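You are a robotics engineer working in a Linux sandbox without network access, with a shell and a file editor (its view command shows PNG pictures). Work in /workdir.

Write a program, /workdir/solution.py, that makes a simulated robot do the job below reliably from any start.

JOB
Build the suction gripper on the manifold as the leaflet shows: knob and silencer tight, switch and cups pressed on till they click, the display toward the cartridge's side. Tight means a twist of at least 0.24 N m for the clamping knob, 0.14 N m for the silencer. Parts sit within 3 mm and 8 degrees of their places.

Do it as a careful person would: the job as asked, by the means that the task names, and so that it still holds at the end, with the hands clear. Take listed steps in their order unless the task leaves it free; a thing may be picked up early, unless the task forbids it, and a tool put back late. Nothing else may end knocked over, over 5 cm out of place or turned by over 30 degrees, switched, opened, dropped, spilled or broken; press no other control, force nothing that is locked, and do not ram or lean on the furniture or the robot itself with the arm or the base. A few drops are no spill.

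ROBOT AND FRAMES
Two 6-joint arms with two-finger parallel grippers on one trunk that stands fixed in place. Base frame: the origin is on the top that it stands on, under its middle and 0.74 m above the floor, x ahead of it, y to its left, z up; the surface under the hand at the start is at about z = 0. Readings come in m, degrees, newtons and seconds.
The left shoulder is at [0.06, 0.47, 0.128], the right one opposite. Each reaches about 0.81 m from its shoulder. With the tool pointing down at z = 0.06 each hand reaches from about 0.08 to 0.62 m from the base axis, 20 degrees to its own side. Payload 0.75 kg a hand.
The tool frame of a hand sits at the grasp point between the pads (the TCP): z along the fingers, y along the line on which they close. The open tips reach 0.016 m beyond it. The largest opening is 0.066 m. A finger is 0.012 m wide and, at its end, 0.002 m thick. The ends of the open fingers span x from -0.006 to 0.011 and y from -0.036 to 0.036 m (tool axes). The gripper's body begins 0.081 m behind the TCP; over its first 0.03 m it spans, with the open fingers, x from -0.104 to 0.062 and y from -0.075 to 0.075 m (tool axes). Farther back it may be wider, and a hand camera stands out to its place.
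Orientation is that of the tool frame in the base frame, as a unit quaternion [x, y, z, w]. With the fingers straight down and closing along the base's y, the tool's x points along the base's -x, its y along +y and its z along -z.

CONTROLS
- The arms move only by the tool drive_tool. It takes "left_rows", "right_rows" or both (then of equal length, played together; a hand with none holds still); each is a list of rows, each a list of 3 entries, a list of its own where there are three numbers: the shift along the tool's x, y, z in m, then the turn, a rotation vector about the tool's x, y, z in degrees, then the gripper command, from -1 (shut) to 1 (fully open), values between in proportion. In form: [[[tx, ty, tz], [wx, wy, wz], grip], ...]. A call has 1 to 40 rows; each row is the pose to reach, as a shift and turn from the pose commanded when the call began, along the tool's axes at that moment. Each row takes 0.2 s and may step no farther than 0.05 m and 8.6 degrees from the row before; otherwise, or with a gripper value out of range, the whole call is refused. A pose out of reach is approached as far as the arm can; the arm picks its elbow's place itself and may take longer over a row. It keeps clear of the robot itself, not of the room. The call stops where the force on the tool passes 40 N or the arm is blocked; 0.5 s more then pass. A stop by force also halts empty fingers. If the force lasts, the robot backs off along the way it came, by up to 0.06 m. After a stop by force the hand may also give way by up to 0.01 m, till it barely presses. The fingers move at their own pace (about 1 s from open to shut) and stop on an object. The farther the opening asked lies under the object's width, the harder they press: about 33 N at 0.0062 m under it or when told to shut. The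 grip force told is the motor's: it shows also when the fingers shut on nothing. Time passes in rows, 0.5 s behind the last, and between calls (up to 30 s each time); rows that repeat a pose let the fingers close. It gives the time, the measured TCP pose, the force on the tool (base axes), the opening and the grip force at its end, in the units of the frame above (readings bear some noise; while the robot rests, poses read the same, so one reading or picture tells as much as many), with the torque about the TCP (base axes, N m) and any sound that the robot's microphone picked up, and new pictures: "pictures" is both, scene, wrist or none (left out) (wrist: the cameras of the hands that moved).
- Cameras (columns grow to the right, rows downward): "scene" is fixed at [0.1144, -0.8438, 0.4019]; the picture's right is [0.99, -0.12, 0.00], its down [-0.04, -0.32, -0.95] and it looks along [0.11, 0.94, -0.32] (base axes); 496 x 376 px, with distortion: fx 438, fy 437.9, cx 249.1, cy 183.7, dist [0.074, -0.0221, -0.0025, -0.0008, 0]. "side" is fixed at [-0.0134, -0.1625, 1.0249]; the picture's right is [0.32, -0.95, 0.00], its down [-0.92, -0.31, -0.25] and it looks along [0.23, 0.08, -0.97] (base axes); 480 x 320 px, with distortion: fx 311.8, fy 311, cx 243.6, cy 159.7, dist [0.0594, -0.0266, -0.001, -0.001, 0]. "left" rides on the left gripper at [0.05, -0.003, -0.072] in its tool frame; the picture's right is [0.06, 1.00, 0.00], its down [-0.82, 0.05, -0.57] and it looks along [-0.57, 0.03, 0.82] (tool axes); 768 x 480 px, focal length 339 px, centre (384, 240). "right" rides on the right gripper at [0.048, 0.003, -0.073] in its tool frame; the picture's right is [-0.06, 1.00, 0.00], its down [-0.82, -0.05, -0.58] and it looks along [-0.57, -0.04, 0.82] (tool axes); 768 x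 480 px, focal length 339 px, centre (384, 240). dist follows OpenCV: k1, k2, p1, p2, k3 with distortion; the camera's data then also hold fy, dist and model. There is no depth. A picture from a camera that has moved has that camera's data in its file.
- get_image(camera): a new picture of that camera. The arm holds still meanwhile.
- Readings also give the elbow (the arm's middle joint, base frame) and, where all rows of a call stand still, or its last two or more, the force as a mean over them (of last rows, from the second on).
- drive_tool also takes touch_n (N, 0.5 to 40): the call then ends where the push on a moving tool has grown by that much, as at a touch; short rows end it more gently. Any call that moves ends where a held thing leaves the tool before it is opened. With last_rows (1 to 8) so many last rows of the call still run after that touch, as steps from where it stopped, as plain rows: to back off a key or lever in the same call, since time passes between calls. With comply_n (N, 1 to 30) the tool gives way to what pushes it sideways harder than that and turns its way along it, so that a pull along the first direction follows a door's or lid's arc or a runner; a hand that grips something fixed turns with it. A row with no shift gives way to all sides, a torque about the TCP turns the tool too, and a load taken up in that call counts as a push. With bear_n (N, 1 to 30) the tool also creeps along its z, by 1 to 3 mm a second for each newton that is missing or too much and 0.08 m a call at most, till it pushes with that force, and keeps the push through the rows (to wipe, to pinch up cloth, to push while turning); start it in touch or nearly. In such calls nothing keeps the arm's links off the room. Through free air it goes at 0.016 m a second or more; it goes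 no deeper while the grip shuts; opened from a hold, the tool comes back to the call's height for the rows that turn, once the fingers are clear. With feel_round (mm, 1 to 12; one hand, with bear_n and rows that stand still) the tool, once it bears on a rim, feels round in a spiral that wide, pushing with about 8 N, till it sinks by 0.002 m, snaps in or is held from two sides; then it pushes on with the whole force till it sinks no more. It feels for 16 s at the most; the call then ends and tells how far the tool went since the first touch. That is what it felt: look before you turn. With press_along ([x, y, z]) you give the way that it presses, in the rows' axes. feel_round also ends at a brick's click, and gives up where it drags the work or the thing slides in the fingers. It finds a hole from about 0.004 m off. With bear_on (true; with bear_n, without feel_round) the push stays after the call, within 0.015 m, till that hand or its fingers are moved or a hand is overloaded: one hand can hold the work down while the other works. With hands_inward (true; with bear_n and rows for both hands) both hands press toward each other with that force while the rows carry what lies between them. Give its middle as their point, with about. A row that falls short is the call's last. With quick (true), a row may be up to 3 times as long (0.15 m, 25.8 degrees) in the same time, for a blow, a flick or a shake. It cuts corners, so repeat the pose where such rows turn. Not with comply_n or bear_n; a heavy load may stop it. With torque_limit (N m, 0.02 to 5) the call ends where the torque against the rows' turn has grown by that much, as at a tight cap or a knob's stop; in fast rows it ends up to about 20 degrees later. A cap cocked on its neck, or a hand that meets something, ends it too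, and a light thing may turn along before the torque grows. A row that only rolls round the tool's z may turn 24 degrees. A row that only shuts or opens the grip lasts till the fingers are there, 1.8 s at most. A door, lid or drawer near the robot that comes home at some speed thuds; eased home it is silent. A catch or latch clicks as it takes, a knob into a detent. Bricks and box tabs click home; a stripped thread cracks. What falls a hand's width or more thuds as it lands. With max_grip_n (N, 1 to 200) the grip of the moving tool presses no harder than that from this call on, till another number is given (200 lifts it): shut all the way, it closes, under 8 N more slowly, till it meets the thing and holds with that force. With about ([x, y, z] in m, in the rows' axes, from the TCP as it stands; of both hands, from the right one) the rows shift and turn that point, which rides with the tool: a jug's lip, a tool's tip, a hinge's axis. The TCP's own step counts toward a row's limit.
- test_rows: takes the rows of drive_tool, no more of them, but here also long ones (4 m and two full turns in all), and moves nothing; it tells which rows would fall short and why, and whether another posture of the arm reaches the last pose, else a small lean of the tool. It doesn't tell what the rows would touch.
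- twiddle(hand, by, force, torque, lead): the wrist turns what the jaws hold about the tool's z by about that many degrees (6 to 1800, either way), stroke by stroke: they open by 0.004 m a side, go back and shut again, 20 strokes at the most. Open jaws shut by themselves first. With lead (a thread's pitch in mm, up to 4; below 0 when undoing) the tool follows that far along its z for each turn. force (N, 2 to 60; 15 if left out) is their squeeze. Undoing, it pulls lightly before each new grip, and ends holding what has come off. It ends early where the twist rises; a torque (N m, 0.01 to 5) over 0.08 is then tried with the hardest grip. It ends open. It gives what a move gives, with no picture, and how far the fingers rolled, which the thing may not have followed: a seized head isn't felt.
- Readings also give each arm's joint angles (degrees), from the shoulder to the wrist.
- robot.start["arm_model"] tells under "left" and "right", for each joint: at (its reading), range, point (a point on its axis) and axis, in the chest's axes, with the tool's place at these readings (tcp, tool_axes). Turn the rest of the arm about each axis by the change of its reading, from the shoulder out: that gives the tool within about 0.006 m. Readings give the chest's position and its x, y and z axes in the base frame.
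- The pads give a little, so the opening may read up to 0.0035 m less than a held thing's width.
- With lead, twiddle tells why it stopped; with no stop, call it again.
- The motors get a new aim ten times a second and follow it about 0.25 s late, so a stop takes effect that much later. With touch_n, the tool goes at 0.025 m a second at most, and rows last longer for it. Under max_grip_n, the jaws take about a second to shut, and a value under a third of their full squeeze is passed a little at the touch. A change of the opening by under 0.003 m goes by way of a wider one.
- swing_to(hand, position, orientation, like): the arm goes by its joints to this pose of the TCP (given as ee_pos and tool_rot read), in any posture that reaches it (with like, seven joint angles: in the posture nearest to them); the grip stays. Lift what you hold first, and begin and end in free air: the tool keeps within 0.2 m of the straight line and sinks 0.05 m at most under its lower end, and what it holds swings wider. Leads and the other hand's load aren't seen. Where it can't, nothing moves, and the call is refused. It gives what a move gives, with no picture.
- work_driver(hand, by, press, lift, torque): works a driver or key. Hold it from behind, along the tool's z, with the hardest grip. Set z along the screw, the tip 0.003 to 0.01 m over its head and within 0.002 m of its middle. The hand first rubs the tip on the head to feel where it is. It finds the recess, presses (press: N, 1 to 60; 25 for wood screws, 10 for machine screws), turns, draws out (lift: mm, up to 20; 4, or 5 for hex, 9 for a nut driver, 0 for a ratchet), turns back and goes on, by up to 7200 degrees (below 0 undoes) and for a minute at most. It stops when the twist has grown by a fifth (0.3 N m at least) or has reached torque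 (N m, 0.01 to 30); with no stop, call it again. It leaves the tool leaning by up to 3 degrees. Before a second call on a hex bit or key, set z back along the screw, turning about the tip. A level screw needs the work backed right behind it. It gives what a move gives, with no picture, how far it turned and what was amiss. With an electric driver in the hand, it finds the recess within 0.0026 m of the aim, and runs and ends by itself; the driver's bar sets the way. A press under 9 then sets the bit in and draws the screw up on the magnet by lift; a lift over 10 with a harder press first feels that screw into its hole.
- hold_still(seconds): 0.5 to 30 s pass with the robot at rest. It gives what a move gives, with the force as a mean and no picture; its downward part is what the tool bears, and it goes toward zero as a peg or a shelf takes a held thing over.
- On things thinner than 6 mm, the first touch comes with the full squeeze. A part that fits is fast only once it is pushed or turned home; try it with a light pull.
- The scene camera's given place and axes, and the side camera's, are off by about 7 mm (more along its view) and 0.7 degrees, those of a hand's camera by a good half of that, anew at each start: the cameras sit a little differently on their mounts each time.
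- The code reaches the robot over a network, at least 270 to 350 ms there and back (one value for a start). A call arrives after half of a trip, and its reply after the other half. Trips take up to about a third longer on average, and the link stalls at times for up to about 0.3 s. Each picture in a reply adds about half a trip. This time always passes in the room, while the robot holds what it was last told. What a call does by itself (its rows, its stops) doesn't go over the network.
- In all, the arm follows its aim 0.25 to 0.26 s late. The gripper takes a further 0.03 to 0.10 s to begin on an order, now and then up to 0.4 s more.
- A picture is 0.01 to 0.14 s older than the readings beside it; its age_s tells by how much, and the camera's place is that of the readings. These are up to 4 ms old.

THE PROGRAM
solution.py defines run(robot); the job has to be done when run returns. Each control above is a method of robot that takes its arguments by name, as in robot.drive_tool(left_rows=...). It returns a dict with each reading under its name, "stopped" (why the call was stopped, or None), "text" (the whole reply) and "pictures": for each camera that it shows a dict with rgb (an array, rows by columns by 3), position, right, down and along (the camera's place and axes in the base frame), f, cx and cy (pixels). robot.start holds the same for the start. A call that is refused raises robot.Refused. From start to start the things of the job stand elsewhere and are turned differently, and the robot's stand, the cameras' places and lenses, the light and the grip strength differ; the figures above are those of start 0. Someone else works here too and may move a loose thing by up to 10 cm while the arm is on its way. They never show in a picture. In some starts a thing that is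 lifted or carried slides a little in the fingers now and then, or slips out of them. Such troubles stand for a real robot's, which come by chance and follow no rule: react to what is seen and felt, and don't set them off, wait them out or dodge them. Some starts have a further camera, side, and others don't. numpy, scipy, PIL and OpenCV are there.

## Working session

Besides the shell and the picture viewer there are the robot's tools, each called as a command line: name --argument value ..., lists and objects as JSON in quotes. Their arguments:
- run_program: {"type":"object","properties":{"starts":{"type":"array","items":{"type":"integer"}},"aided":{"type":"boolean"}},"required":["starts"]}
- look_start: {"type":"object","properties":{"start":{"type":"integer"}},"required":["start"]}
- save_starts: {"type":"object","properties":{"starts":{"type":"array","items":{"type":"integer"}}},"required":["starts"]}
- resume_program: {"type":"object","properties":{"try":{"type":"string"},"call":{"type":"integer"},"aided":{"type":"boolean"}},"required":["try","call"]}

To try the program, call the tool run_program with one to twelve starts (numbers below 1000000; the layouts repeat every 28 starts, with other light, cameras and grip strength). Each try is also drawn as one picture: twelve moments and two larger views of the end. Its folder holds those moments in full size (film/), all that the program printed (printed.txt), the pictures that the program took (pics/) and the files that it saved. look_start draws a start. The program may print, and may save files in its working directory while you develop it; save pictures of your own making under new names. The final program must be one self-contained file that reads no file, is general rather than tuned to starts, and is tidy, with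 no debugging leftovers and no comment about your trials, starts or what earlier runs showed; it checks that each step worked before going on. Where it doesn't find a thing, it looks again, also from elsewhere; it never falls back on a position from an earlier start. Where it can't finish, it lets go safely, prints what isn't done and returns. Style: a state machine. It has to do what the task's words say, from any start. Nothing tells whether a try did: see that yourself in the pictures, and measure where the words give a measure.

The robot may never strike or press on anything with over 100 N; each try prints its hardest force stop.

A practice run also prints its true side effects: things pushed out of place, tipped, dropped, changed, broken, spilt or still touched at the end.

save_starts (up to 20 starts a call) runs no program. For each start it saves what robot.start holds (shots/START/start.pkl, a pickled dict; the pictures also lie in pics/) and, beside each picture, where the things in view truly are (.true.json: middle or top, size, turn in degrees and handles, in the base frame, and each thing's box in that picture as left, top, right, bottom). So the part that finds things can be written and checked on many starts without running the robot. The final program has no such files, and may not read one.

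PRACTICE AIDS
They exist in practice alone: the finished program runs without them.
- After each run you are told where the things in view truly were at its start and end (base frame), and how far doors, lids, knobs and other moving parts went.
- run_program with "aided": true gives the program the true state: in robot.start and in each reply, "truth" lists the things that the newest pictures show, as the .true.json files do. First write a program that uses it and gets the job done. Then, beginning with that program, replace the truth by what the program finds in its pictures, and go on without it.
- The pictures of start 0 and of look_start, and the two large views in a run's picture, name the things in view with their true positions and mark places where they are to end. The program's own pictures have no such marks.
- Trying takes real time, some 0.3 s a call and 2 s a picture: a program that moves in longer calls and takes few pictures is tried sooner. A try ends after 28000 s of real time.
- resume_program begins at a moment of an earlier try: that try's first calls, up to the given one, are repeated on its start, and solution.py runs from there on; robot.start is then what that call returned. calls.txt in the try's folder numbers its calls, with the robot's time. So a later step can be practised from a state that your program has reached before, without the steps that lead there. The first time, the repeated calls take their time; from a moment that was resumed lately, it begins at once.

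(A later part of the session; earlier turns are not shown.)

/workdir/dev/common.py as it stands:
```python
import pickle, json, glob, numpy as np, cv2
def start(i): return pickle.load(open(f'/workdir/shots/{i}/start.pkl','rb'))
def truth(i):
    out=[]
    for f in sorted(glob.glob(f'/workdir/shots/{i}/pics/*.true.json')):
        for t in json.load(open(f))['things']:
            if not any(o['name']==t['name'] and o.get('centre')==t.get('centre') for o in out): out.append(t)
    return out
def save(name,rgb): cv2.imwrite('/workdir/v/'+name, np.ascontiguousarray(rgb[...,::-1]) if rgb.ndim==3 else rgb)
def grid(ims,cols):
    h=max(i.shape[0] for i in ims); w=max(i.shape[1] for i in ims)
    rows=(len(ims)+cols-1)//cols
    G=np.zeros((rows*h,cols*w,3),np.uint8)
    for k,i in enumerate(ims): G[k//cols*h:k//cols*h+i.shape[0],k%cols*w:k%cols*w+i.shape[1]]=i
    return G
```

View /workdir/v/a.png

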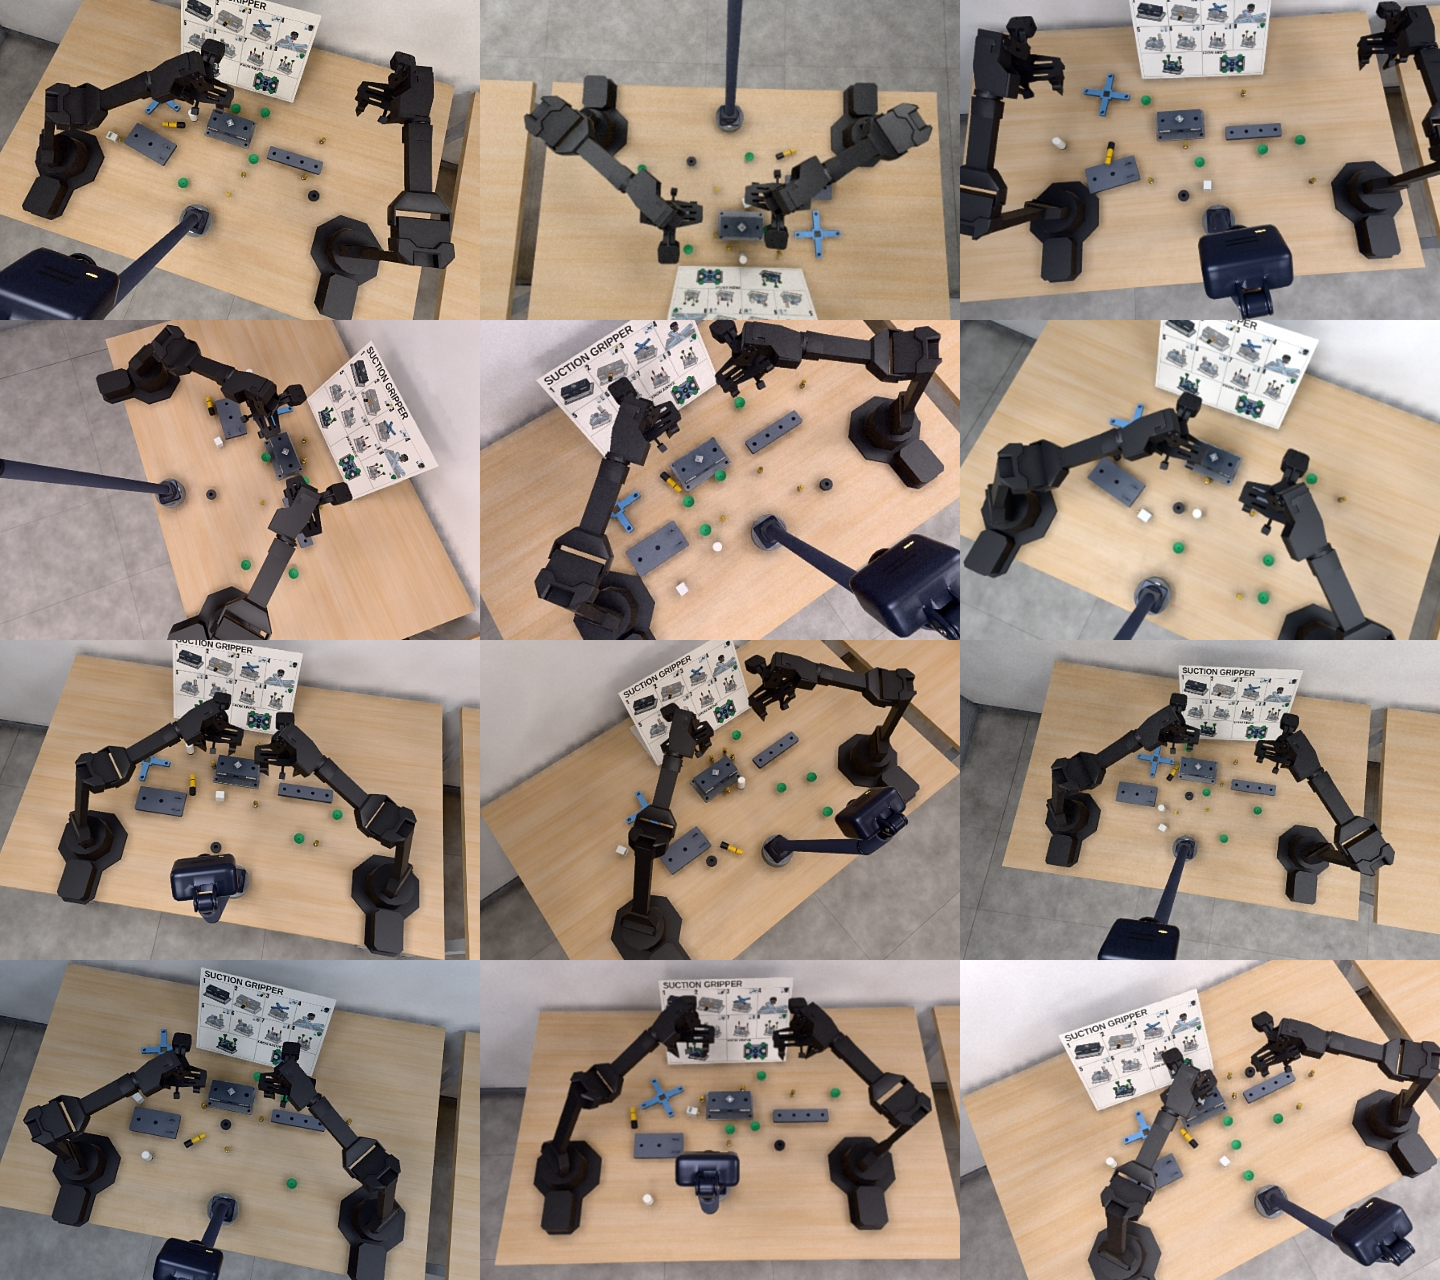

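View /workdir/v/b.png

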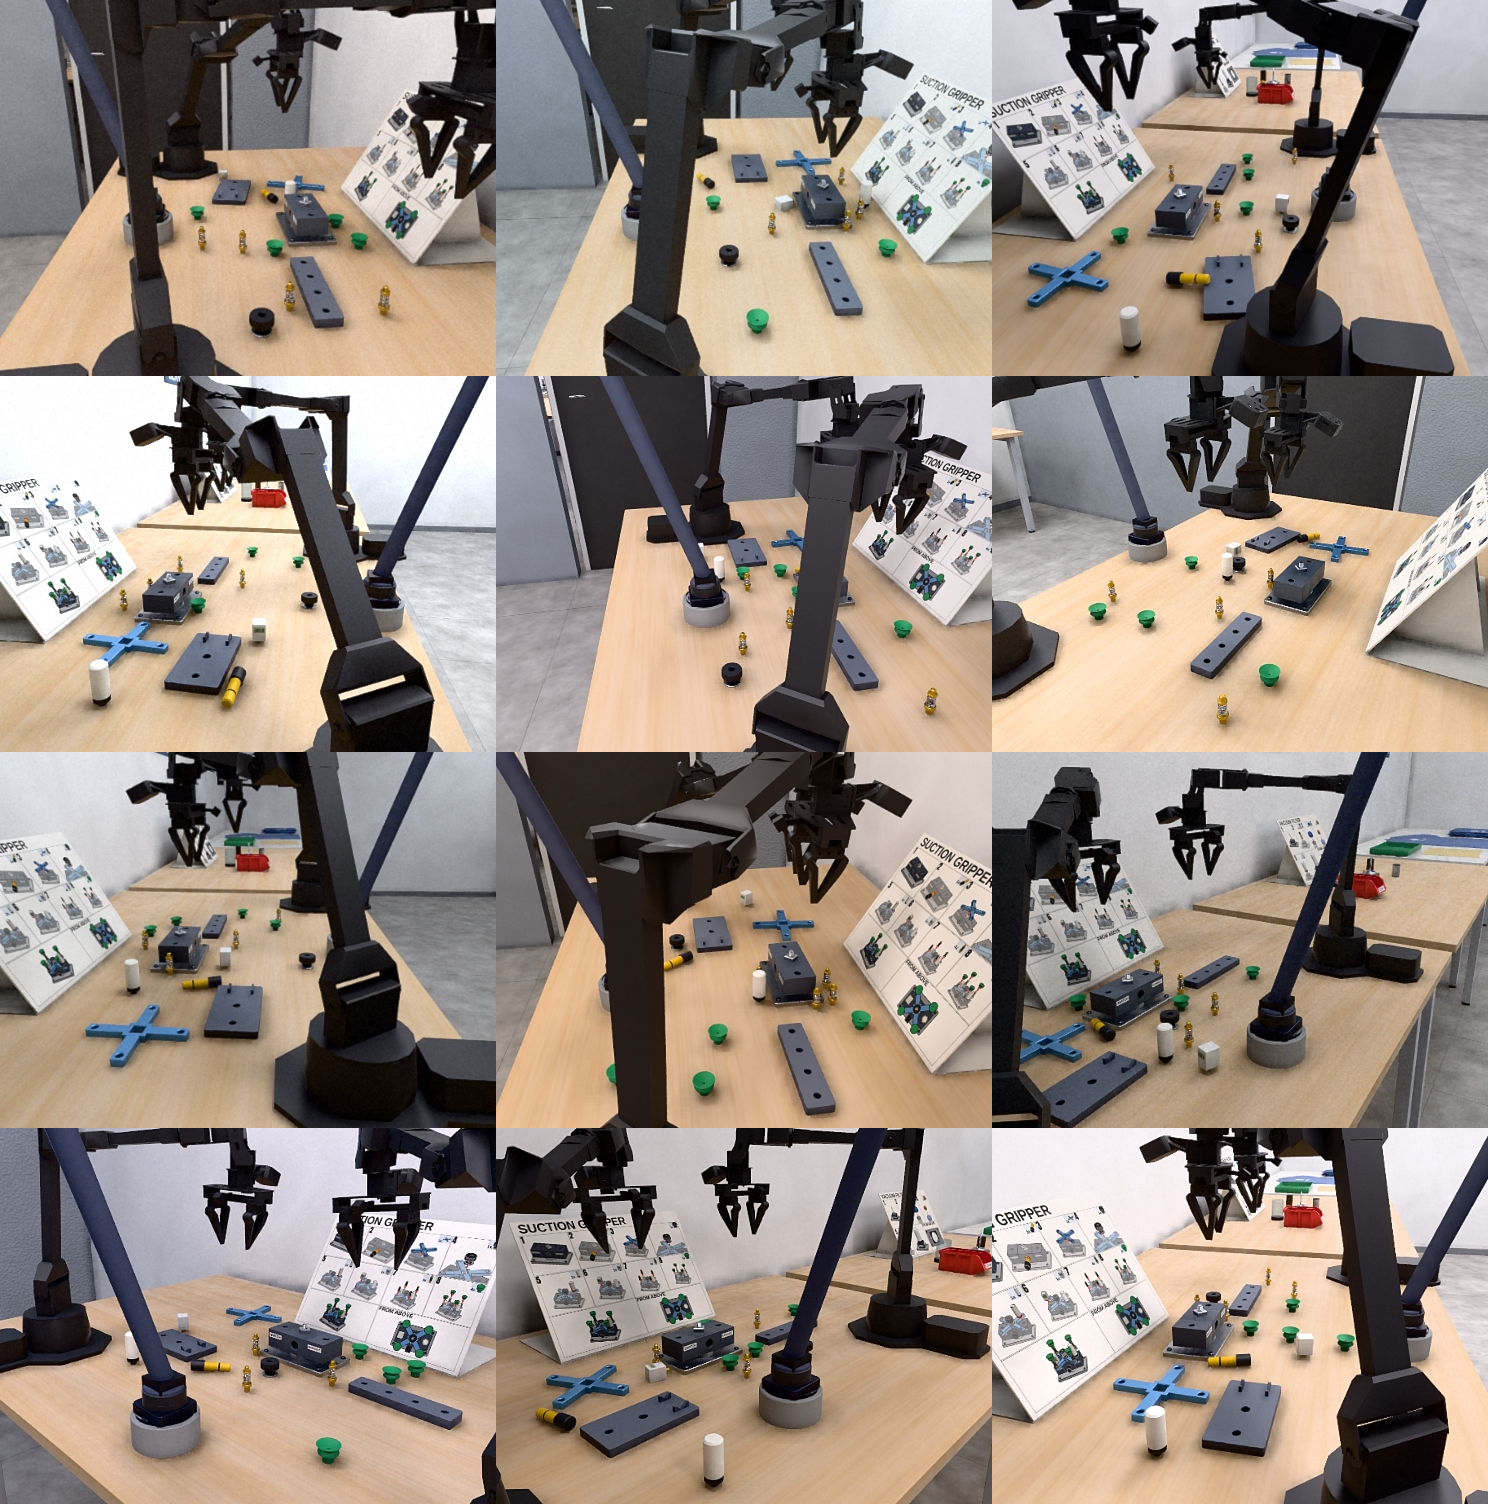

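```bash
cd /workdir/dev; python3 -c "
from common import *
for nm in ['vacuum switch','ejector cartridge']:
  for i in range(28):
    for t in truth(i):
      if t['name']==nm: print(i,nm[:6],t['centre'],t['yaw'],t['tilt'],t['foot_top_z'])
import collections
for i in range(28):
    T=truth(i)
    print(i,len(T),[(t['name'],t['centre'],t['tilt'],t['foot_top_z']) for t in T if (t['tilt']>0 or abs(t['foot_top_z'][0])>0.001) and t['name'] not in('vacuum switch','ejector cartridge')], [(t['centre'][:2],t['yaw']) for t in T if t['name']=='leaflet'])
print(collections.Counter((t['name'],tuple(t['size'])) for i in range(28) for t in truth(i)))
"
```

```text
0 vacuum [0.175, 0.36, 0.014] -7.0 90 [0.0, 0.028]
1 vacuum [0.303, 0.07, 0.012] 21.0 90 [0.0, 0.024]
2 vacuum [0.114, 0.026, 0.022] -95.0 0 [0.0, 0.043]
3 vacuum [0.221, 0.125, 0.022] -171.0 0 [0.0, 0.043]
4 vacuum [0.007, 0.283, 0.022] 94.0 0 [0.0, 0.043]
5 vacuum [0.194, 0.126, 0.012] 81.0 90 [0.0, 0.024]
6 vacuum [0.274, 0.092, 0.022] 6.0 0 [0.0, 0.043]
7 vacuum [0.306, 0.397, 0.022] -59.0 0 [0.0, 0.043]
8 vacuum [0.068, 0.102, 0.022] 160.0 0 [0.0, 0.043]
9 vacuum [0.309, 0.357, 0.022] 145.0 0 [0.0, 0.043]
10 vacuum [0.256, 0.071, 0.014] -14.0 90 [0.0, 0.028]
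11 vacuum [0.176, 0.07, 0.022] -73.0 0 [0.0, 0.043]
12 vacuum [0.255, 0.073, 0.022] 147.0 0 [0.0, 0.043]
13 vacuum [0.196, -0.005, 0.022] -158.0 0 [0.0, 0.043]
14 vacuum [0.276, 0.06, 0.022] 44.0 0 [0.0, 0.043]
15 vacuum [0.33, 0.034, 0.022] 165.0 0 [0.0, 0.043]
16 vacuum [0.249, -0.062, 0.022] -109.0 0 [0.0, 0.043]
17 vacuum [0.246, 0.123, 0.022] 170.0 0 [0.0, 0.043]
18 vacuum [0.403, 0.249, 0.022] 159.0 0 [0.0, 0.043]
19 vacuum [0.28, 0.42, 0.022] 137.0 0 [0.0, 0.043]
20 vacuum [0.409, 0.159, 0.022] -164.0 0 [0.0, 0.043]
21 vacuum [0.204, 0.181, 0.022] 49.0 0 [0.0, 0.043]
22 vacuum [0.189, 0.474, 0.022] -152.0 0 [0.0, 0.043]
23 vacuum [0.158, 0.074, 0.022] -143.0 0 [0.0, 0.043]
24 vacuum [0.059, 0.221, 0.022] 165.0 0 [0.0, 0.043]
25 vacuum [0.152, 0.378, 0.022] 119.0 0 [0.0, 0.043]
26 vacuum [0.364, 0.471, 0.022] -5.0 0 [0.0, 0.043]
27 vacuum [0.327, 0.187, 0.022] 161.0 0 [0.0, 0.043]
0 ejecto [0.282, 0.19, 0.01] 74.0 88 [-0.003, 0.024]
1 ejecto [0.122, 0.206, 0.01] 25.0 12 [-0.005, 0.025]
2 ejecto [0.246, 0.332, 0.017] 81.0 13 [-0.002, 0.036]
3 ejecto [0.237, 0.282, 0.01] 13.0 79 [-0.005, 0.025]
4 ejecto [0.28, 0.152, 0.01] 102.0 12 [-0.005, 0.025]
5 ejecto [0.338, 0.304, 0.01] 152.0 176 [-0.003, 0.024]
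6 ejecto [0.307, 0.195, 0.01] -78.0 12 [-0.005, 0.025]
7 ejecto [0.1, 0.11, 0.01] 120.0 12 [-0.005, 0.025]
8 ejecto [0.302, 0.102, 0.01] 129.0 92 [-0.003, 0.024]
9 ejecto [0.207, 0.14, 0.01] -138.0 12 [-0.005, 0.025]
10 ejecto [0.239, 0.274, 0.01] -79.0 12 [-0.005, 0.025]
11 ejecto [0.301, 0.135, 0.01] -76.0 12 [-0.005, 0.025]
12 ejecto [0.386, 0.273, 0.01] -163.0 101 [-0.005, 0.025]
13 ejecto [0.254, -0.137, 0.01] 178.0 12 [-0.005, 0.025]
14 ejecto [0.319, 0.305, 0.01] 177.0 101 [-0.005, 0.025]
15 ejecto [0.484, 0.219, 0.01] -116.0 12 [-0.005, 0.025]
16 ejecto [0.244, 0.251, 0.01] -144.0 12 [-0.005, 0.025]
17 ejecto [0.395, 0.213, 0.022] -117.0 12 [0.007, 0.037]
18 ejecto [0.339, 0.352, 0.015] -103.0 13 [-0.002, 0.033]
19 ejecto [0.217, 0.275, 0.024] -53.0 12 [0.009, 0.039]
20 ejecto [0.191, 0.32, 0.01] 170.0 12 [-0.005, 0.025]
21 ejecto [0.421, 0.279, 0.01] 120.0 12 [-0.005, 0.025]
22 ejecto [0.326, -0.014, 0.01] -64.0 12 [-0.005, 0.025]
23 ejecto [0.261, 0.229, 0.01] -20.0 12 [-0.005, 0.025]
24 ejecto [0.267, 0.191, 0.01] 60.0 12 [-0.005, 0.025]
25 ejecto [0.425, 0.163, 0.01] 32.0 81 [-0.005, 0.025]
26 ejecto [0.228, 0.305, 0.01] 106.0 12 [-0.005, 0.025]
27 ejecto [0.333, 0.34, 0.01] -46.0 134 [-0.008, 0.028]
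0 16 [] [([0.585, 0.034], -90.0)]
1 16 [('suction cup', [0.392, 0.139, 0.013], 3, [-0.001, 0.028])] [([0.616, 0.05], -89.0)]
2 15 [] []
3 16 [] [([0.698, -0.023], -89.0)]
4 16 [] [([0.556, 0.07], -87.0)]
5 16 [] [([0.696, 0.068], -87.0)]
6 16 [] [([0.651, 0.106], -91.0)]
7 16 [] [([0.586, -0.081], -92.0)]
8 16 [] [([0.579, -0.109], -84.0)]
9 16 [] [([0.617, -0.007], -94.0)]
10 16 [] [([0.545, -0.043], -89.0)]
11 16 [] [([0.602, 0.146], -96.0)]
12 16 [] [([0.643, 0.057], -89.0)]
13 15 [] []
14 16 [] [([0.655, 0.118], -92.0)]
15 16 [] [([0.648, 0.166], -92.0)]
16 15 [] []
17 16 [] [([0.643, -0.004], -94.0)]
18 16 [] [([0.608, 0.228], -95.0)]
19 16 [('spring plunger', [0.412, -0.273, 0.008], 93, [-0.005, 0.021]), ('spring plunger', [0.524, 0.046, 0.008], 93, [-0.004, 0.019]), ('silencer', [0.467, 0.12, 0.012], 90, [-0.002, 0.027])] [([0.639, 0.12], -89.0)]
20 16 [] [([0.669, 0.046], -93.0)]
21 16 [] [([0.697, 0.01], -85.0)]
22 16 [] [([0.578, 0.033], -80.0)]
23 16 [] [([0.544, 0.15], -95.0)]
24 16 [] [([0.639, 0.071], -92.0)]
25 16 [] [([0.662, 0.151], -90.0)]
26 16 [] [([0.607, 0.062], -86.0)]
27 16 [] [([0.643, 0.028], -95.0)]
Counter({('spring plunger', (0.017, 0.017, 0.049)): 112, ('suction cup', (0.034, 0.034, 0.026)): 112, ('ejector cartridge', (0.022, 0.076, 0.022)): 28, ('cross plate', (0.158, 0.158, 0.012)): 28, ('clamping knob', (0.036, 0.036, 0.028)): 28, ('silencer', (0.025, 0.025, 0.066)): 28, ('vacuum switch', (0.024, 0.028, 0.043)): 28, ('plunger holder', (0.184, 0.044, 0.016)): 28, ('fittings holder', (0.16, 0.084, 0.025)): 28, ('leaflet', (0.42, 0.193, 0.265)): 25})
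```

look_start --start 1

```text
time: 0.0
left_ee_pos: [0.2683, 0.1059, 0.2822]
left_tool_rot: [0.003, 1.0, 0.007, -0.004]
left_wrist_force: [-1.0, 0.0, 0.6]
left_wrist_torque: [0.03, 0.02, 0.01]
left_opening: 0.066
left_finger_force: 0.1
left_joint angles: [60.2, 14.5, 0.0, 60.3, 0.1, 106.1, 59.8]
left_elbow: [0.126, 0.355, 0.4029]
right_ee_pos: [0.3223, -0.1425, 0.2426]
right_tool_rot: [-0.003, 1.0, -0.005, -0.005]
right_wrist_force: [0.8, 0.3, 0.0]
right_wrist_torque: [-0.01, 0.01, 0.0]
right_opening: 0.066
right_finger_force: 0.1
right_joint angles: [51.3, 12.8, 0.0, 70.5, 0.1, 97.6, 50.9]
right_elbow: [0.1381, -0.3729, 0.407]
chest position: [0.0001, 0.0001, 0.1281]
chest axes: [[1.0, 0.0, 0.0], [0.0, 1.0, 0.0], [0.0, 0.0, 1.0]]
pictures: runs/003_start1/pics/000_scene.png, runs/003_start1/pics/000_right.png, runs/003_start1/pics/000_left.png, runs/003_start1/pics/000_side.png
```

```bash
cd /workdir/dev; cat > x_lib.py <<'E'
import numpy as np, cv2, pickle, time
from scipy.spatial.transform import Rotation as Rot
np.set_printoptions(precision=4, suppress=True, linewidth=200)
DOWN = np.diag([-1.0, 1.0, -1.0])
def rz(d): return Rot.from_euler('z', d, degrees=True).as_matrix()
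def ry(d): return Rot.from_euler('y', d, degrees=True).as_matrix()
def rx(d): return Rot.from_euler('x', d, degrees=True).as_matrix()
def tool(yaw=0, pitch=0): return rz(yaw) @ ry(-pitch) @ DOWN
class Log:
    def __init__(s, robot):
        s._r = robot; s.start = robot.start; s.Refused = robot.Refused; s._f = open('log.pkl', 'wb'); s._n = 0
        s._put('start', {}, robot.start)
    def _put(s, name, kw, r):
        q = dict(r)
        q['pictures'] = {c: {**{k: v for k, v in p.items() if k != 'rgb'}, 'png': cv2.imencode('.png', p['rgb'])[1]} for c, p in (r.get('pictures') or {}).items()}
        pickle.dump((s._n, name, kw, q), s._f); s._f.flush(); s._n += 1
    def __getattr__(s, name):
        fn = getattr(s._r, name)
        def call(**kw):
            r = fn(**kw); s._put(name, kw, r); return r
        return call
class Arm:
    def __init__(s, robot, side):
        s.robot, s.side = robot, side; s.take(robot.start); s.cp, s.cR = s.p.copy(), s.R.copy(); s.grip = 1.0
    def take(s, r):
        s.r = r; s.p = np.array(r[s.side + '_ee_pos']); s.R = Rot.from_quat(r[s.side + '_tool_rot']).as_matrix()
        s.F = np.array(r[s.side + '_wrist_force']); s.q = np.array(r[s.side + '_joint angles'])
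    def go(s, p, R=None, grip=None, step=0.04, hold=1, **kw):
        R = s.cR if R is None else R
        if grip is not None: s.grip = grip
        d = s.cR.T @ (np.array(p) - s.cp); w = Rot.from_matrix(s.cR.T @ R).as_rotvec(degrees=True)
        n = max(1, int(np.ceil(max(np.linalg.norm(d) / step, np.linalg.norm(w) / 8))))
        rows = [[(d * min(k, n) / n).tolist(), (w * min(k, n) / n).tolist(), s.grip] for k in range(1, n + 1 + hold)]
        r = s.robot.drive_tool(**{s.side + '_rows': rows}, **kw); s.take(r); s.cp, s.cR = np.array(p, float), R
        print(s.side, 'cmd', s.cp, 'err', (s.p - s.cp) * 1000, 'rot', Rot.from_matrix(s.R @ R.T).as_rotvec(degrees=True).round(2), 'F', s.F, r['stopped'])
        return r
    def pic(s): return s.robot.get_image(camera=s.side)
    def look(s, target, dist, yaw=0, pitch=0):
        R = tool(yaw, pitch)
        along = R @ np.array([-0.57, 0, 0.82])
        s.go(np.array(target) - along * (dist - 0.088), R); return s.pic()
E
cat > e1.py <<'E'
def run(robot):
    robot = Log(robot)
    L, R = Arm(robot, 'left'), Arm(robot, 'right')
    r = L.go([0.3, 0.05, 0.27], tool(0, 0)); print(r['text']); print(r.keys())
    r = L.look([0.585, 0.034, 0.133], 0.27, 0, 19); print(r['text']); print(r.keys())
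    for x, z in ((0.63, 0.205), (0.575, 0.125), (0.52, 0.05)):
        for y in (0.18, 0.085, -0.015, -0.11):
            L.look([x, y, z], 0.15, 0, 19)
    L.go([0.3, 0.05, 0.25], tool(0, 0))
    m = [0.33, 0.02, 0.05]
    L.look(m, 0.2, 0, 0); L.look(m, 0.15, 0, 0); L.look(m, 0.18, 0, 25); L.look(m, 0.18, 0, -35); L.look(m, 0.18, -60, 0); L.look(m, 0.18, -120, 0); L.look(m, 0.18, -60, 25)
    L.look(m, 0.18, 60, 0)
    print(L.r.get('truth'))
E
cat x_lib.py e1.py > ../solution.py
```

```text
(no output)
```

run_program --starts '[0]' --aided true

```text
start 0: the program ran to its end; ended at 58 s after 44 calls; force stops 0; side effects: none; picture: runs/004_start0/film.png
truly, at the start (base frame, m): ejector cartridge middle [0.282, 0.19, 0.01], turned 74.0 degrees; cross plate middle [0.368, 0.269, 0.006], turned -20.0 degrees; spring plunger middle [0.187, -0.094, 0.025], turned -108.0 degrees; spring plunger middle [0.241, -0.284, 0.025], turned 173.0 degrees; spring plunger middle [0.379, -0.309, 0.025], turned -121.0 degrees; spring plunger middle [0.11, -0.068, 0.025], turned 43.0 degrees; clamping knob middle [0.192, -0.329, 0.014], turned -107.0 degrees; silencer middle [0.325, 0.131, 0.033], turned 67.0 degrees; vacuum switch middle [0.175, 0.36, 0.014], turned -7.0 degrees; suction cup middle [0.401, 0.004, 0.013], turned -135.0 degrees; suction cup middle [0.1, 0.083, 0.013], turned 19.0 degrees; suction cup middle [0.247, -0.109, 0.013], turned -89.0 degrees; suction cup middle [0.417, -0.096, 0.013], turned -95.0 degrees; plunger holder middle [0.29, -0.24, 0.008], turned -90.0 degrees; fittings holder middle [0.192, 0.24, 0.012], turned -102.0 degrees; leaflet middle [0.585, 0.034, 0.133], turned -90.0 degrees
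truly, at the end (base frame, m): ejector cartridge middle [0.282, 0.19, 0.01], turned 74.0 degrees; cross plate middle [0.368, 0.269, 0.006], turned -20.0 degrees; spring plunger middle [0.187, -0.094, 0.025], turned -108.0 degrees; spring plunger middle [0.241, -0.284, 0.025], turned 173.0 degrees; spring plunger middle [0.379, -0.309, 0.025], turned -121.0 degrees; spring plunger middle [0.11, -0.068, 0.025], turned 43.0 degrees; clamping knob middle [0.192, -0.329, 0.014], turned -107.0 degrees; silencer middle [0.325, 0.131, 0.033], turned 67.0 degrees; vacuum switch middle [0.175, 0.36, 0.014], turned -7.0 degrees; suction cup middle [0.401, 0.004, 0.013], turned -135.0 degrees; suction cup middle [0.1, 0.083, 0.013], turned 19.0 degrees; suction cup middle [0.247, -0.109, 0.013], turned -89.0 degrees; suction cup middle [0.417, -0.096, 0.013], turned -95.0 degrees; fittings holder middle [0.192, 0.24, 0.012], turned -102.0 degrees; plunger holder middle [0.29, -0.24, 0.008], turned -90.0 degrees; leaflet middle [0.585, 0.034, 0.133], turned -90.0 degrees
0962] err [-64.9954 272.9297  24.3902] rot [-0.88  6.41 -0.69] F [ 3.4 -0.6  1.8] None
left cmd [ 0.3038 -0.0254  0.1254] err [-63.98   276.4144  21.76  ] rot [-0.43  6.24 -0.3 ] F [-1.7  2.7 -1.5] None
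[{'name': 'ejector cartridge', 'centre': [0.282, 0.19, 0.01], 'size': [0.022, 0.076, 0.022], 'yaw': 74.0, 'tilt': 88, 'foot_top_z': [-0.003, 0.024]}, {'name': 'cross plate', 'centre': [0.368, 0.269, 0.006], 'size': [0.158, 0.158, 0.012], 'yaw': -20.0, 'tilt': 0, 'foot_top_z': [0.0, 0.012]}, {'name': 'spring plunger', 'centre': [0.187, -0.094, 0.025], 'size': [0.017, 0.017, 0.049], 'yaw': -108.0, 'tilt': 0, 'foot_top_z': [0.0, 0.049]}, {'name': 'spring plunger', 'centre': [0.241, -0.284, 0.025], 'size': [0.017, 0.017, 0.049], 'yaw': 173.0, 'tilt': 0, 'foot_top_z': [0.0, 0.049]}, {'name': 'spring plunger', 'centre': [0.379, -0.309, 0.025], 'size': [0.017, 0.017, 0.049], 'yaw': -121.0, 'tilt': 0, 'foot_top_z': [0.0, 0.049]}, {'name': 'spring plunger', 'centre': [0.11, -0.068, 0.025], 'size': [0.017, 0.017, 0.049], 'yaw': 43.0, 'tilt': 0, 'foot_top_z': [0.0, 0.049]}, {'name': 'clamping knob', 'centre': [0.192, -0.329, 0.014], 'size': [0.036, 0.036, 0.028], 'yaw': -107.0, 'tilt': 0, 'foot_top_z': [0.0, 0.028]}, {'name': 'silencer', 'centre': [0.325, 0.131, 0.033], 'size': [0.025, 0.025, 0.066], 'yaw': 67.0, 'tilt': 0, 'foot_top_z': [0.0, 0.066]}, {'name': 'vacuum switch', 'centre': [0.175, 0.36, 0.014], 'size': [0.024, 0.028, 0.043], 'yaw': -7.0, 'tilt': 90, 'foot_top_z': [0.0, 0.028]}, {'name': 'suction cup', 'centre': [0.401, 0.004, 0.013], 'size': [0.034, 0.034, 0.026], 'yaw': -135.0, 'tilt': 0, 'foot_top_z': [0.0, 0.026]}, {'name': 'suction cup', 'centre': [0.1, 0.083, 0.013], 'size': [0.034, 0.034, 0.026], 'yaw': 19.0, 'tilt': 0, 'foot_top_z': [0.0, 0.026]}, {'name': 'suction cup', 'centre': [0.247, -0.109, 0.013], 'size': [0.034, 0.034, 0.026], 'yaw': -89.0, 'tilt': 0, 'foot_top_z': [0.0, 0.026]}, {'name': 'suction cup', 'centre': [0.417, -0.096, 0.013], 'size': [0.034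, 0.034, 0.026], 'yaw': -95.0, 'tilt': 0, 'foot_top_z': [0.0, 0.026]}, {'name': 'fittings holder', 'centre': [0.192, 0.24, 0.012], 'size': [0.16, 0.084, 0.025], 'yaw': -102.0, 'tilt': 0, 'foot_top_z': [0.0, 0.025]}, {'name': 'plunger holder', 'centre': [0.29, -0.24, 0.008], 'size': [0.184, 0.044, 0.016], 'yaw': -90.0, 'tilt': 0, 'foot_top_z': [0.0, 0.016]}, {'name': 'leaflet', 'centre': [0.585, 0.034, 0.133], 'size': [0.42, 0.193, 0.265], 'yaw': -90.0, 'tilt': 0, 'foot_top_z': [0.0, 0.265]}]
```

```bash
cd /workdir; ls runs/004_start0 runs/004_start0/pics | head -70 | tr '\n' ' '; head -c 7500 runs/004_start0/printed.txt | cut -c1-400; head -5 runs/004_start0/calls.txt
```

```text
runs/004_start0: calls.txt film film.png log.pkl pics printed.txt solution.py  runs/004_start0/pics: 000_left.json 000_left.png 000_right.json 000_right.png 000_scene.json 000_scene.png 000_side.json 000_side.png 003_left.json 003_left.png 006_left.json 006_left.png 008_left.json 008_left.png 010_left.json 010_left.png 012_left.json 012_left.png 015_left.json 015_left.png 018_left.json 018_left.png 020_left.json 020_left.png 022_left.json 022_left.png 025_left.json 025_left.png 027_left.json 027_left.png 029_left.json 029_left.png 032_left.json 032_left.png 035_left.json 035_left.png 038_left.json 038_left.png 040_left.json 040_left.png 043_left.json 043_left.png 045_left.json 045_left.png 048_left.json 048_left.png 050_left.json 050_left.png 053_left.json 053_left.png left cmd [0.3  0.05 0.27] err [-0.9  2.7  2. ] rot [0.11 0.34 0.46] F [-4.3  5.4 -4.7] None
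time: 1.2
left_ee_pos: [0.2991, 0.0527, 0.272]
left_tool_rot: [-0.004, 1.0, 0.001, -0.003]
left_wrist_force: [-4.3, 5.4, -4.7]
left_wrist_torque: [0.05, -0.01, 0.01]
left_opening: 0.0659
left_finger_force: 0.0
left_joint angles: [60.1, 31.1, 0.0, 35.9, 0.3, 113.3, 60.5]
left_elbow: [0.1632, 0.292, 0.354]
right_ee_pos: [0.4038, -0.3846, 0.2436]
right_tool_rot: [-0.001, 1.0, -0.002, -0.006]
right_wrist_force: [0.8, 0.3, 0.4]
right_wrist_torque: [-0.05, 0.02, 0.02]
right_opening: 0.0659
right_finger_force: 0.0
right_joint angles: [14.1, -0.4, 0.0, 87.6, -0.2, 93.6, 13.9]
right_elbow: [0.116, -0.4561, 0.4279]
left joints allow a turn about the tool's z of: [230.0, -110.0]
chest position: [0.0, 0.0001, 0.1279]
chest axes: [[1.0, 0.0, 0.0], [0.0, 1.0, 0.0], [0.0, 0.0, 1.0]]
dict_keys(['stopped', 'text', 'time', 'left_ee_pos', 'left_tool_rot', 'left_wrist_force', 'left_wrist_torque', 'left_opening', 'left_finger_force', 'left_joint angles', 'left_elbow', 'right_ee_pos', 'right_tool_rot', 'right_wrist_force', 'right_wrist_torque', 'right_opening', 'right_finger_force', 'right_joint angles', 'right_elbow', "left joints allow a turn about the tool's z of", 'chest positio
left cmd [0.4383 0.034  0.2403] err [-48.7241   7.1      8.5652] rot [0.09 6.83 0.13] F [-0.3  2.2  0.3] None
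taken
dict_keys(['stopped', 'text', 'taken', 'truth', 'pictures'])
left cmd [0.58   0.18   0.2416] err [-46.2335   8.4     -5.6646] rot [-0.28  6.71  0.3 ] F [-7.9  5.6 -3.9] None
left cmd [0.58   0.085  0.2416] err [-48.2335  82.2     -6.1646] rot [-0.4   6.83 -0.42] F [-3.5  1.9 -0.6] None
left cmd [ 0.58   -0.015   0.2416] err [-47.5335 182.3     -6.5646] rot [-0.43  6.71 -0.19] F [-0.9  1.9 -0.9] None
left cmd [ 0.58   -0.11    0.2416] err [-49.4335 274.8     -6.9646] rot [-0.43  6.71 -0.19] F [-1.8  0.7  0. ] None
left cmd [0.525  0.18   0.1616] err [-58.9335 272.5    -11.4646] rot [-0.94  7.64  0.07] F [ 6.  -0.1  0. ] None
left cmd [0.525  0.085  0.1616] err [-62.9335 272.7     -6.0646] rot [-1.13  6.94 -0.19] F [-4.7  1.5 -1.1] None
left cmd [ 0.525  -0.015   0.1616] err [-62.3335 274.2     -2.9646] rot [-0.77  7.07 -0.25] F [-4.   2.4 -1.1] None
left cmd [ 0.525  -0.11    0.1616] err [-62.6335 273.5     -1.2646] rot [-0.53  7.07 -0.32] F [-4.2  4.7 -2.4] None
left cmd [0.47   0.18   0.0866] err [-68.3335 271.5     -1.3646] rot [-1.02  7.41 -0.17] F [ 3.4  0.3 -0.5] None
left cmd [0.47   0.085  0.0866] err [-72.0335 274.9      0.8354] rot [-1.04  6.94 -0.06] F [-3.3  1.5 -0.3] None
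left cmd [ 0.47   -0.015   0.0866] err [-73.5335 272.8      2.4354] rot [-0.79  6.94 -0.13] F [-2.5  2.4 -1.3] None
left cmd [ 0.47   -0.11    0.0866] err [-69.2335 272.9      2.9354] rot [-0.57  6.83 -0.09] F [-2.5  3.9 -0.1] None
left cmd [0.3  0.05 0.25] err [-47.9 276.3  16.5] rot [-0.34  7.    0.  ] F [-0.3 -0.5 -2.7] None
left cmd [0.2662 0.02   0.1418] err [-57.96 275.5   26.66] rot [-0.69  6.31 -0.11] F [ 1.1 -1.4  0.8] None
left cmd [0.2947 0.02   0.1008] err [-63.46 273.1   26.66] rot [-1.15  5.84 -0.11] F [ 0.2 -1.6  1.9] None
left cmd [0.2506 0.02   0.0962] err [-65.7909 272.8     29.0902] rot [-0.47  6.36  0.01] F [ 1.9 -3.3  0.8] None
left cmd [0.3303 0.02   0.1419] err [-62.7143 274.8     18.5248] rot [-0.62  6.47 -0.05] F [-3.7  1.7 -0.1] None
left cmd [0.3038 0.0654 0.1254] err [-62.08   273.1856  22.06  ] rot [-0.68  6.61  0.04] F [ 3.1 -2.   1.7] None
left cmd [0.3562 0.0654 0.1254] err [-65.12   273.1856  15.96  ] rot [-0.61  6.8  -0.14] F [-2.6  0.4 -0.2] None
left cmd [0.2903 0.0888 0.0962] err [-64.9954 272.9297  24.3902] rot [-0.88  6.41 -0.69] F [ 3.4 -0.6  1.8] None
left cmd [ 0.3038 -0.0254  0.1254] err [-63.98   276.4144  21.76  ] rot [-0.43  6.24 -0.3 ] F [-1.7  2.7 -1.5] None
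[{'name': 'ejector cartridge', 'centre': [0.282, 0.19, 0.01], 'size': [0.022, 0.076, 0.022], 'yaw': 74.0, 'tilt': 88, 'foot_top_z': [-0.003, 0.024]}, {'name': 'cross plate', 'centre': [0.368, 0.269, 0.006], 'size': [0.158, 0.158, 0.012], 'yaw': -20.0, 'tilt': 0, 'foot_top_z': [0.0, 0.012]}, {'name': 'spring plunger', 'centre': [0.187, -0.094, 0.025], 'size': [0.017, 0.017, 0.049], 'yaw': -108.0, '
1 1.2 s drive_tool
2 2.6 s drive_tool
3 3.0 s get_image
4 5.4 s drive_tool
5 5.7 s get_image
```

```bash
cd /workdir/dev; cat >> common.py <<'E'
def log(run):
    import os
    if not os.path.exists(run): run=sorted(glob.glob(f'/workdir/runs/{run}*'))[-1]
    f=open(run+'/log.pkl','rb'); out=[]
    while True:
        try: out.append(pickle.load(f))
        except Exception: break
    return out
def rgb(p):
    if 'rgb' not in p: p['rgb']=cv2.imdecode(p['png'],1)
    return p['rgb']
import re
def extra(text):
    return [l for l in text.split('\n') if not re.match(r'(time|left_|right_|chest|left joints|right joints)',l)]
E
python3 -c "
from common import *
L=log('004')
for n,name,kw,r in L[:12]: print(n,name,extra(r['text']), r.get('left_joint angles'))
print([k for k in L[2][3]])
ims=[rgb(r['pictures']['left'])[::-1,::-1] for n,name,kw,r in L if name=='get_image']
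save('a.png',grid([ims[k] for k in (0,1,8,12)],2))
"
```

```text
0 start [] [62.1, 31.0, 0.0, 35.9, 0.0, 114.0, 61.7]
1 drive_tool [] [60.1, 31.1, 0.0, 35.9, 0.3, 113.3, 60.5]
2 drive_tool ['left hand out of reach, approached as far as the arm can: row 3 (row 3: the arm is stretched; short by 0.013 m and 2.0 degrees)'] [56.2, 46.1, 0.0, 13.7, -11.0, 113.1, 51.3]
3 get_image ['taken'] None
4 drive_tool [] [33.1, 38.8, 0.0, 30.4, -6.6, 100.3, 31.6]
5 get_image ['taken'] None
6 drive_tool ['left hand out of reach, approached as far as the arm can: row 1 (row 1: the arm is stretched; short by 0.014 m and 0.0 degrees)'] [35.0, 47.0, 0.0, 14.8, -6.9, 107.8, 31.9]
7 get_image ['taken'] None
8 drive_tool ['left hand out of reach, approached as far as the arm can: row 1 (row 1: the arm is stretched; short by 0.03 m and 0.0 degrees)'] [35.0, 47.6, 0.0, 13.7, -7.0, 108.2, 32.1]
9 get_image ['taken'] None
10 drive_tool ['left hand out of reach, approached as far as the arm can: row 1 (row 1: the arm is stretched; short by 0.03 m and 0.0 degrees)'] [35.3, 47.7, 0.0, 13.7, -7.0, 108.3, 32.3]
11 get_image ['taken'] None
['stopped', 'text', 'time', 'left_ee_pos', 'left_tool_rot', 'left_wrist_force', 'left_wrist_torque', 'left_opening', 'left_finger_force', 'left_joint angles', 'left_elbow', 'left hand out of reach, approached as far as the arm can', 'right_ee_pos', 'right_tool_rot', 'right_wrist_force', 'right_wrist_torque', 'right_opening', 'right_finger_force', 'right_joint angles', 'right_elbow', "left joints allow a turn about the tool's z of", 'chest position', 'chest axes', 'truth', 'pictures']
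```

View /workdir/v/a.png

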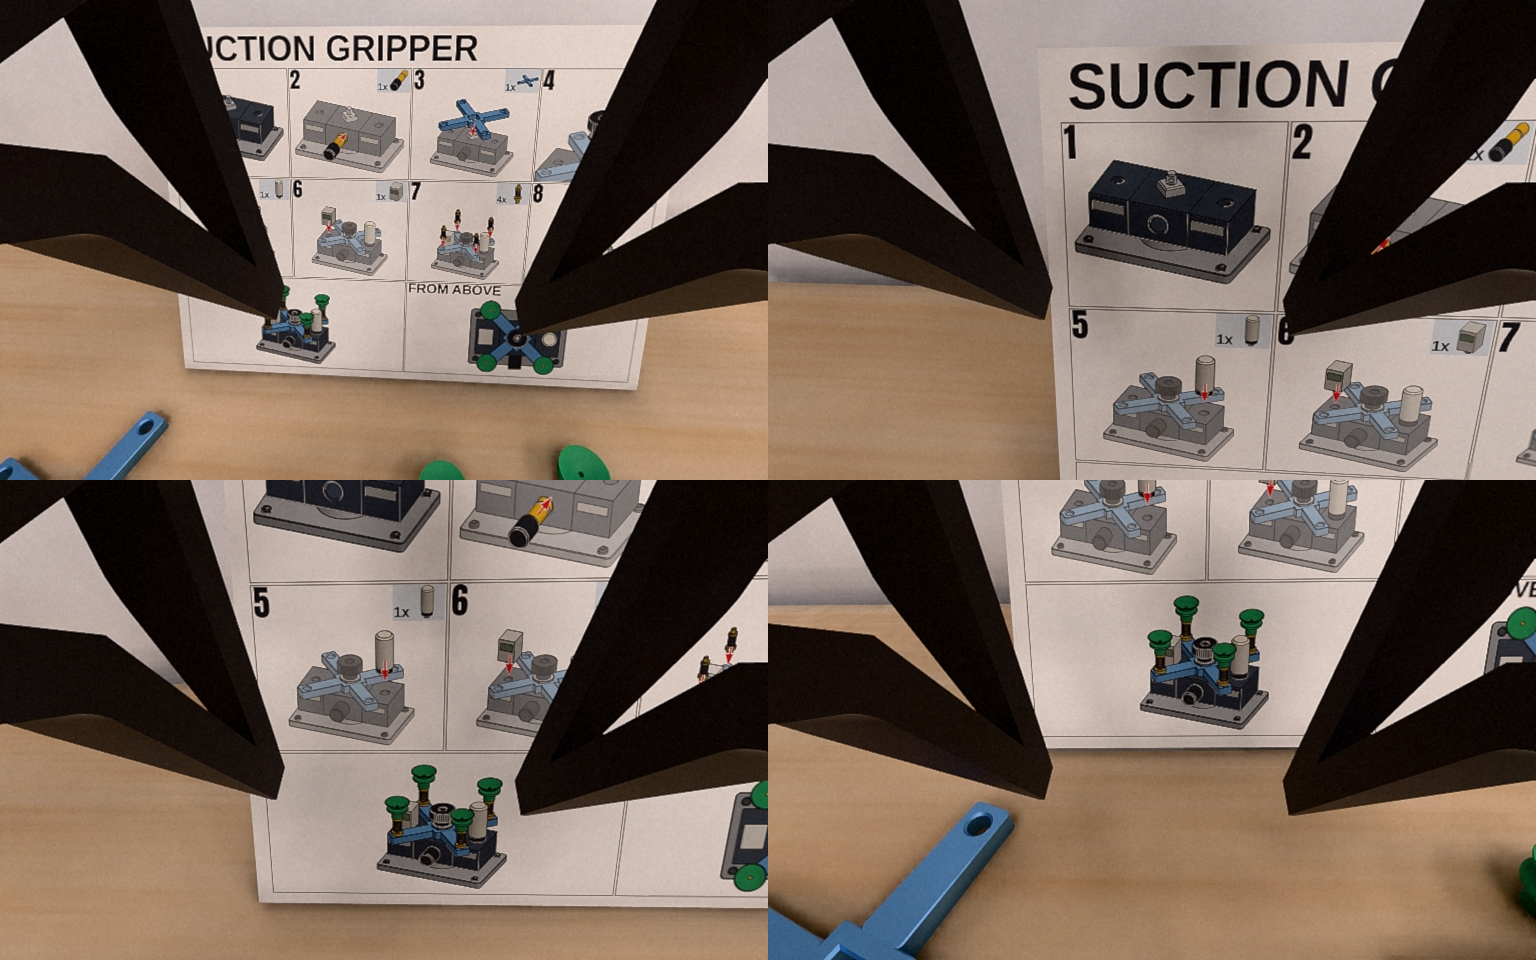

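```bash
cd /workdir/dev; cat >> common.py <<'E'
def project(p,X):
    X=np.asarray(X,float); Rm=np.array([p['right'],p['down'],p['along']]); c=(X-p['position'])@Rm.T
    x,y=c[...,0]/c[...,2],c[...,1]/c[...,2]
    if 'dist' in p:
        k1,k2,p1,p2,k3=p['dist']; r2=np.minimum(x*x+y*y,1.5); g=1+k1*r2+k2*r2*r2
        x,y=x*g+2*p1*x*y+p2*(r2+2*x*x), y*g+p1*(r2+2*y*y)+2*p2*x*y
    return np.stack([x*p['f']+p['cx'],y*p.get('fy',p['f'])+p['cy']],-1)
def ortho(p,z=0,x0=0.7,x1=-0.1,y0=0.6,y1=-0.55,res=0.002):
    X,Y=np.meshgrid(np.arange(x0,x1,-res),np.arange(y0,y1,-res),indexing='ij')
    uv=project(p,np.stack([X,Y,X*0+z],-1)).astype(np.float32)
    return cv2.remap(rgb(p),uv[...,0],uv[...,1],cv2.INTER_LINEAR)
E
python3 -c "
from common import *
ims=[]
for i in range(28):
    s=start(i); T=truth(i)
    h=[t for t in T if t['name']=='plunger holder'][0]; f=[t for t in T if t['name']=='fittings holder'][0]; c=[t for t in T if t['name']=='cross plate'][0]
    am=s['arm_model']
    P=np.array(am['left']['point'])
    print(i,h['centre'][:2],h['yaw'],f['centre'][:2],f['yaw'],c['centre'][:2],am['left']['point'][1],am['right']['point'][1], np.linalg.norm(P[3]-P[1]).round(4),np.linalg.norm(P[5]-P[3]).round(4),np.linalg.norm(P[5]-am['left']['tcp']).round(4))
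    im=ortho(s['pictures']['side'],0.05,0.55,0.15,0.25,-0.2,0.002).copy()
    for x in (0.2,0.3,0.4,0.5): im[int((0.55-x)/0.002),::3]=(255,0,0)
    for y in (-0.1,0,0.1,0.2): im[::3,int((0.25-y)/0.002)]=(255,0,0) if y else (0,0,255)
    cv2.putText(im,str(i),(3,15),0,0.6,(0,255,255),2)
    ims.append(im)
save('a.png',grid(ims,7))
"
```

```text
0 [0.29, -0.24] -90.0 [0.192, 0.24] -102.0 [0.368, 0.269] [0.06, 0.47, 0.0] [0.06, -0.47, 0.0] 0.3059 0.3 0.1997
1 [0.34, -0.19] -90.0 [0.24, 0.285] -90.0 [0.4, 0.314] [0.06, 0.47, 0.0] [0.06, -0.47, 0.0] 0.3059 0.3 0.1997
2 [0.29, -0.14] -90.0 [0.177, 0.325] -77.0 [0.46, 0.344] [0.06, 0.47, 0.0] [0.06, -0.47, 0.0] 0.3059 0.3 0.1997
3 [0.39, -0.24] -90.0 [0.297, 0.212] -93.0 [0.454, 0.175] [0.06, 0.47, 0.0] [0.06, -0.47, 0.0] 0.3059 0.3 0.1997
4 [0.24, -0.19] -90.0 [0.14, 0.285] -90.0 [0.301, 0.326] [0.06, 0.47, 0.0] [0.06, -0.47, 0.0] 0.3059 0.3 0.1997
5 [0.39, -0.24] -90.0 [0.253, 0.246] -101.0 [0.435, 0.274] [0.06, 0.47, 0.0] [0.06, -0.47, 0.0] 0.3059 0.3 0.1997
6 [0.34, -0.19] -90.0 [0.231, 0.288] -90.0 [0.374, 0.369] [0.06, 0.47, 0.0] [0.06, -0.47, 0.0] 0.3059 0.3 0.1997
7 [0.29, -0.24] -90.0 [0.19, 0.235] -90.0 [0.378, 0.254] [0.06, 0.47, 0.0] [0.06, -0.47, 0.0] 0.3059 0.3001 0.1997
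8 [0.29, -0.24] -90.0 [0.19, 0.235] -90.0 [0.35, 0.185] [0.06, 0.47, 0.0] [0.06, -0.47, 0.0] 0.3059 0.3 0.1998
9 [0.34, -0.19] -90.0 [0.24, 0.285] -90.0 [0.505, 0.32] [0.06, 0.47, 0.0] [0.06, -0.47, 0.0] 0.3059 0.3 0.1998
10 [0.24, -0.29] -90.0 [0.14, 0.185] -90.0 [0.315, 0.18] [0.06, 0.47, 0.0] [0.06, -0.47, 0.0] 0.3059 0.3 0.1997
11 [0.34, -0.19] -90.0 [0.24, 0.285] -90.0 [0.384, 0.251] [0.06, 0.47, 0.0] [0.06, -0.47, 0.0] 0.3059 0.3 0.1997
12 [0.34, -0.24] -90.0 [0.24, 0.235] -90.0 [0.412, 0.202] [0.06, 0.47, 0.0] [0.06, -0.47, 0.0] 0.3059 0.3 0.1997
13 [0.39, -0.24] -90.0 [0.29, 0.235] -90.0 [0.494, 0.17] [0.06, 0.47, 0.0] [0.06, -0.47, 0.0] 0.3059 0.3 0.1997
14 [0.34, -0.09] -90.0 [0.24, 0.385] -90.0 [0.417, 0.342] [0.06, 0.47, 0.0] [0.06, -0.47, 0.0] 0.3058 0.3 0.1997
15 [0.34, -0.09] -90.0 [0.24, 0.385] -90.0 [0.422, 0.385] [0.06, 0.47, 0.0] [0.06, -0.47, 0.0] 0.3059 0.2999 0.1997
16 [0.39, -0.34] -90.0 [0.29, 0.135] -90.0 [0.45, 0.185] [0.06, 0.47, 0.0] [0.06, -0.47, 0.0] 0.3059 0.3001 0.1998
17 [0.34, -0.24] -90.0 [0.24, 0.235] -90.0 [0.421, 0.214] [0.06, 0.47, 0.0] [0.06, -0.47, 0.0] 0.3059 0.3 0.1997
18 [0.34, -0.09] -90.0 [0.24, 0.385] -90.0 [0.382, 0.402] [0.06, 0.47, 0.0] [0.06, -0.47, 0.0] 0.3059 0.3 0.1997
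19 [0.355, -0.197] -95.0 [0.231, 0.285] -89.0 [0.4, 0.257] [0.06, 0.47, 0.0] [0.06, -0.47, 0.0] 0.3059 0.3001 0.1997
20 [0.39, -0.24] -90.0 [0.253, 0.236] -89.0 [0.416, 0.292] [0.06, 0.47, 0.0] [0.06, -0.47, 0.0] 0.3059 0.3 0.1997
21 [0.39, -0.14] -90.0 [0.29, 0.335] -90.0 [0.5, 0.343] [0.06, 0.47, 0.0] [0.06, -0.47, 0.0] 0.3059 0.3 0.1997
22 [0.29, -0.14] -90.0 [0.19, 0.335] -90.0 [0.346, 0.455] [0.06, 0.47, 0.0] [0.06, -0.47, 0.0] 0.3059 0.3 0.1997
23 [0.24, -0.19] -90.0 [0.14, 0.285] -90.0 [0.299, 0.367] [0.06, 0.47, 0.0] [0.06, -0.47, 0.0] 0.3059 0.3001 0.1997
24 [0.34, -0.09] -90.0 [0.24, 0.385] -90.0 [0.423, 0.351] [0.06, 0.47, 0.0] [0.06, -0.47, 0.0] 0.3058 0.3 0.1997
25 [0.34, -0.19] -90.0 [0.24, 0.285] -90.0 [0.442, 0.265] [0.06, 0.47, 0.0] [0.06, -0.47, 0.0] 0.3058 0.3001 0.1998
26 [0.34, -0.09] -90.0 [0.176, 0.398] -84.0 [0.494, 0.459] [0.06, 0.47, 0.0] [0.06, -0.47, 0.0] 0.3059 0.3 0.1997
27 [0.34, -0.19] -90.0 [0.243, 0.332] -93.0 [0.419, 0.33] [0.06, 0.47, 0.0] [0.06, -0.47, 0.0] 0.3059 0.3 0.1997
```

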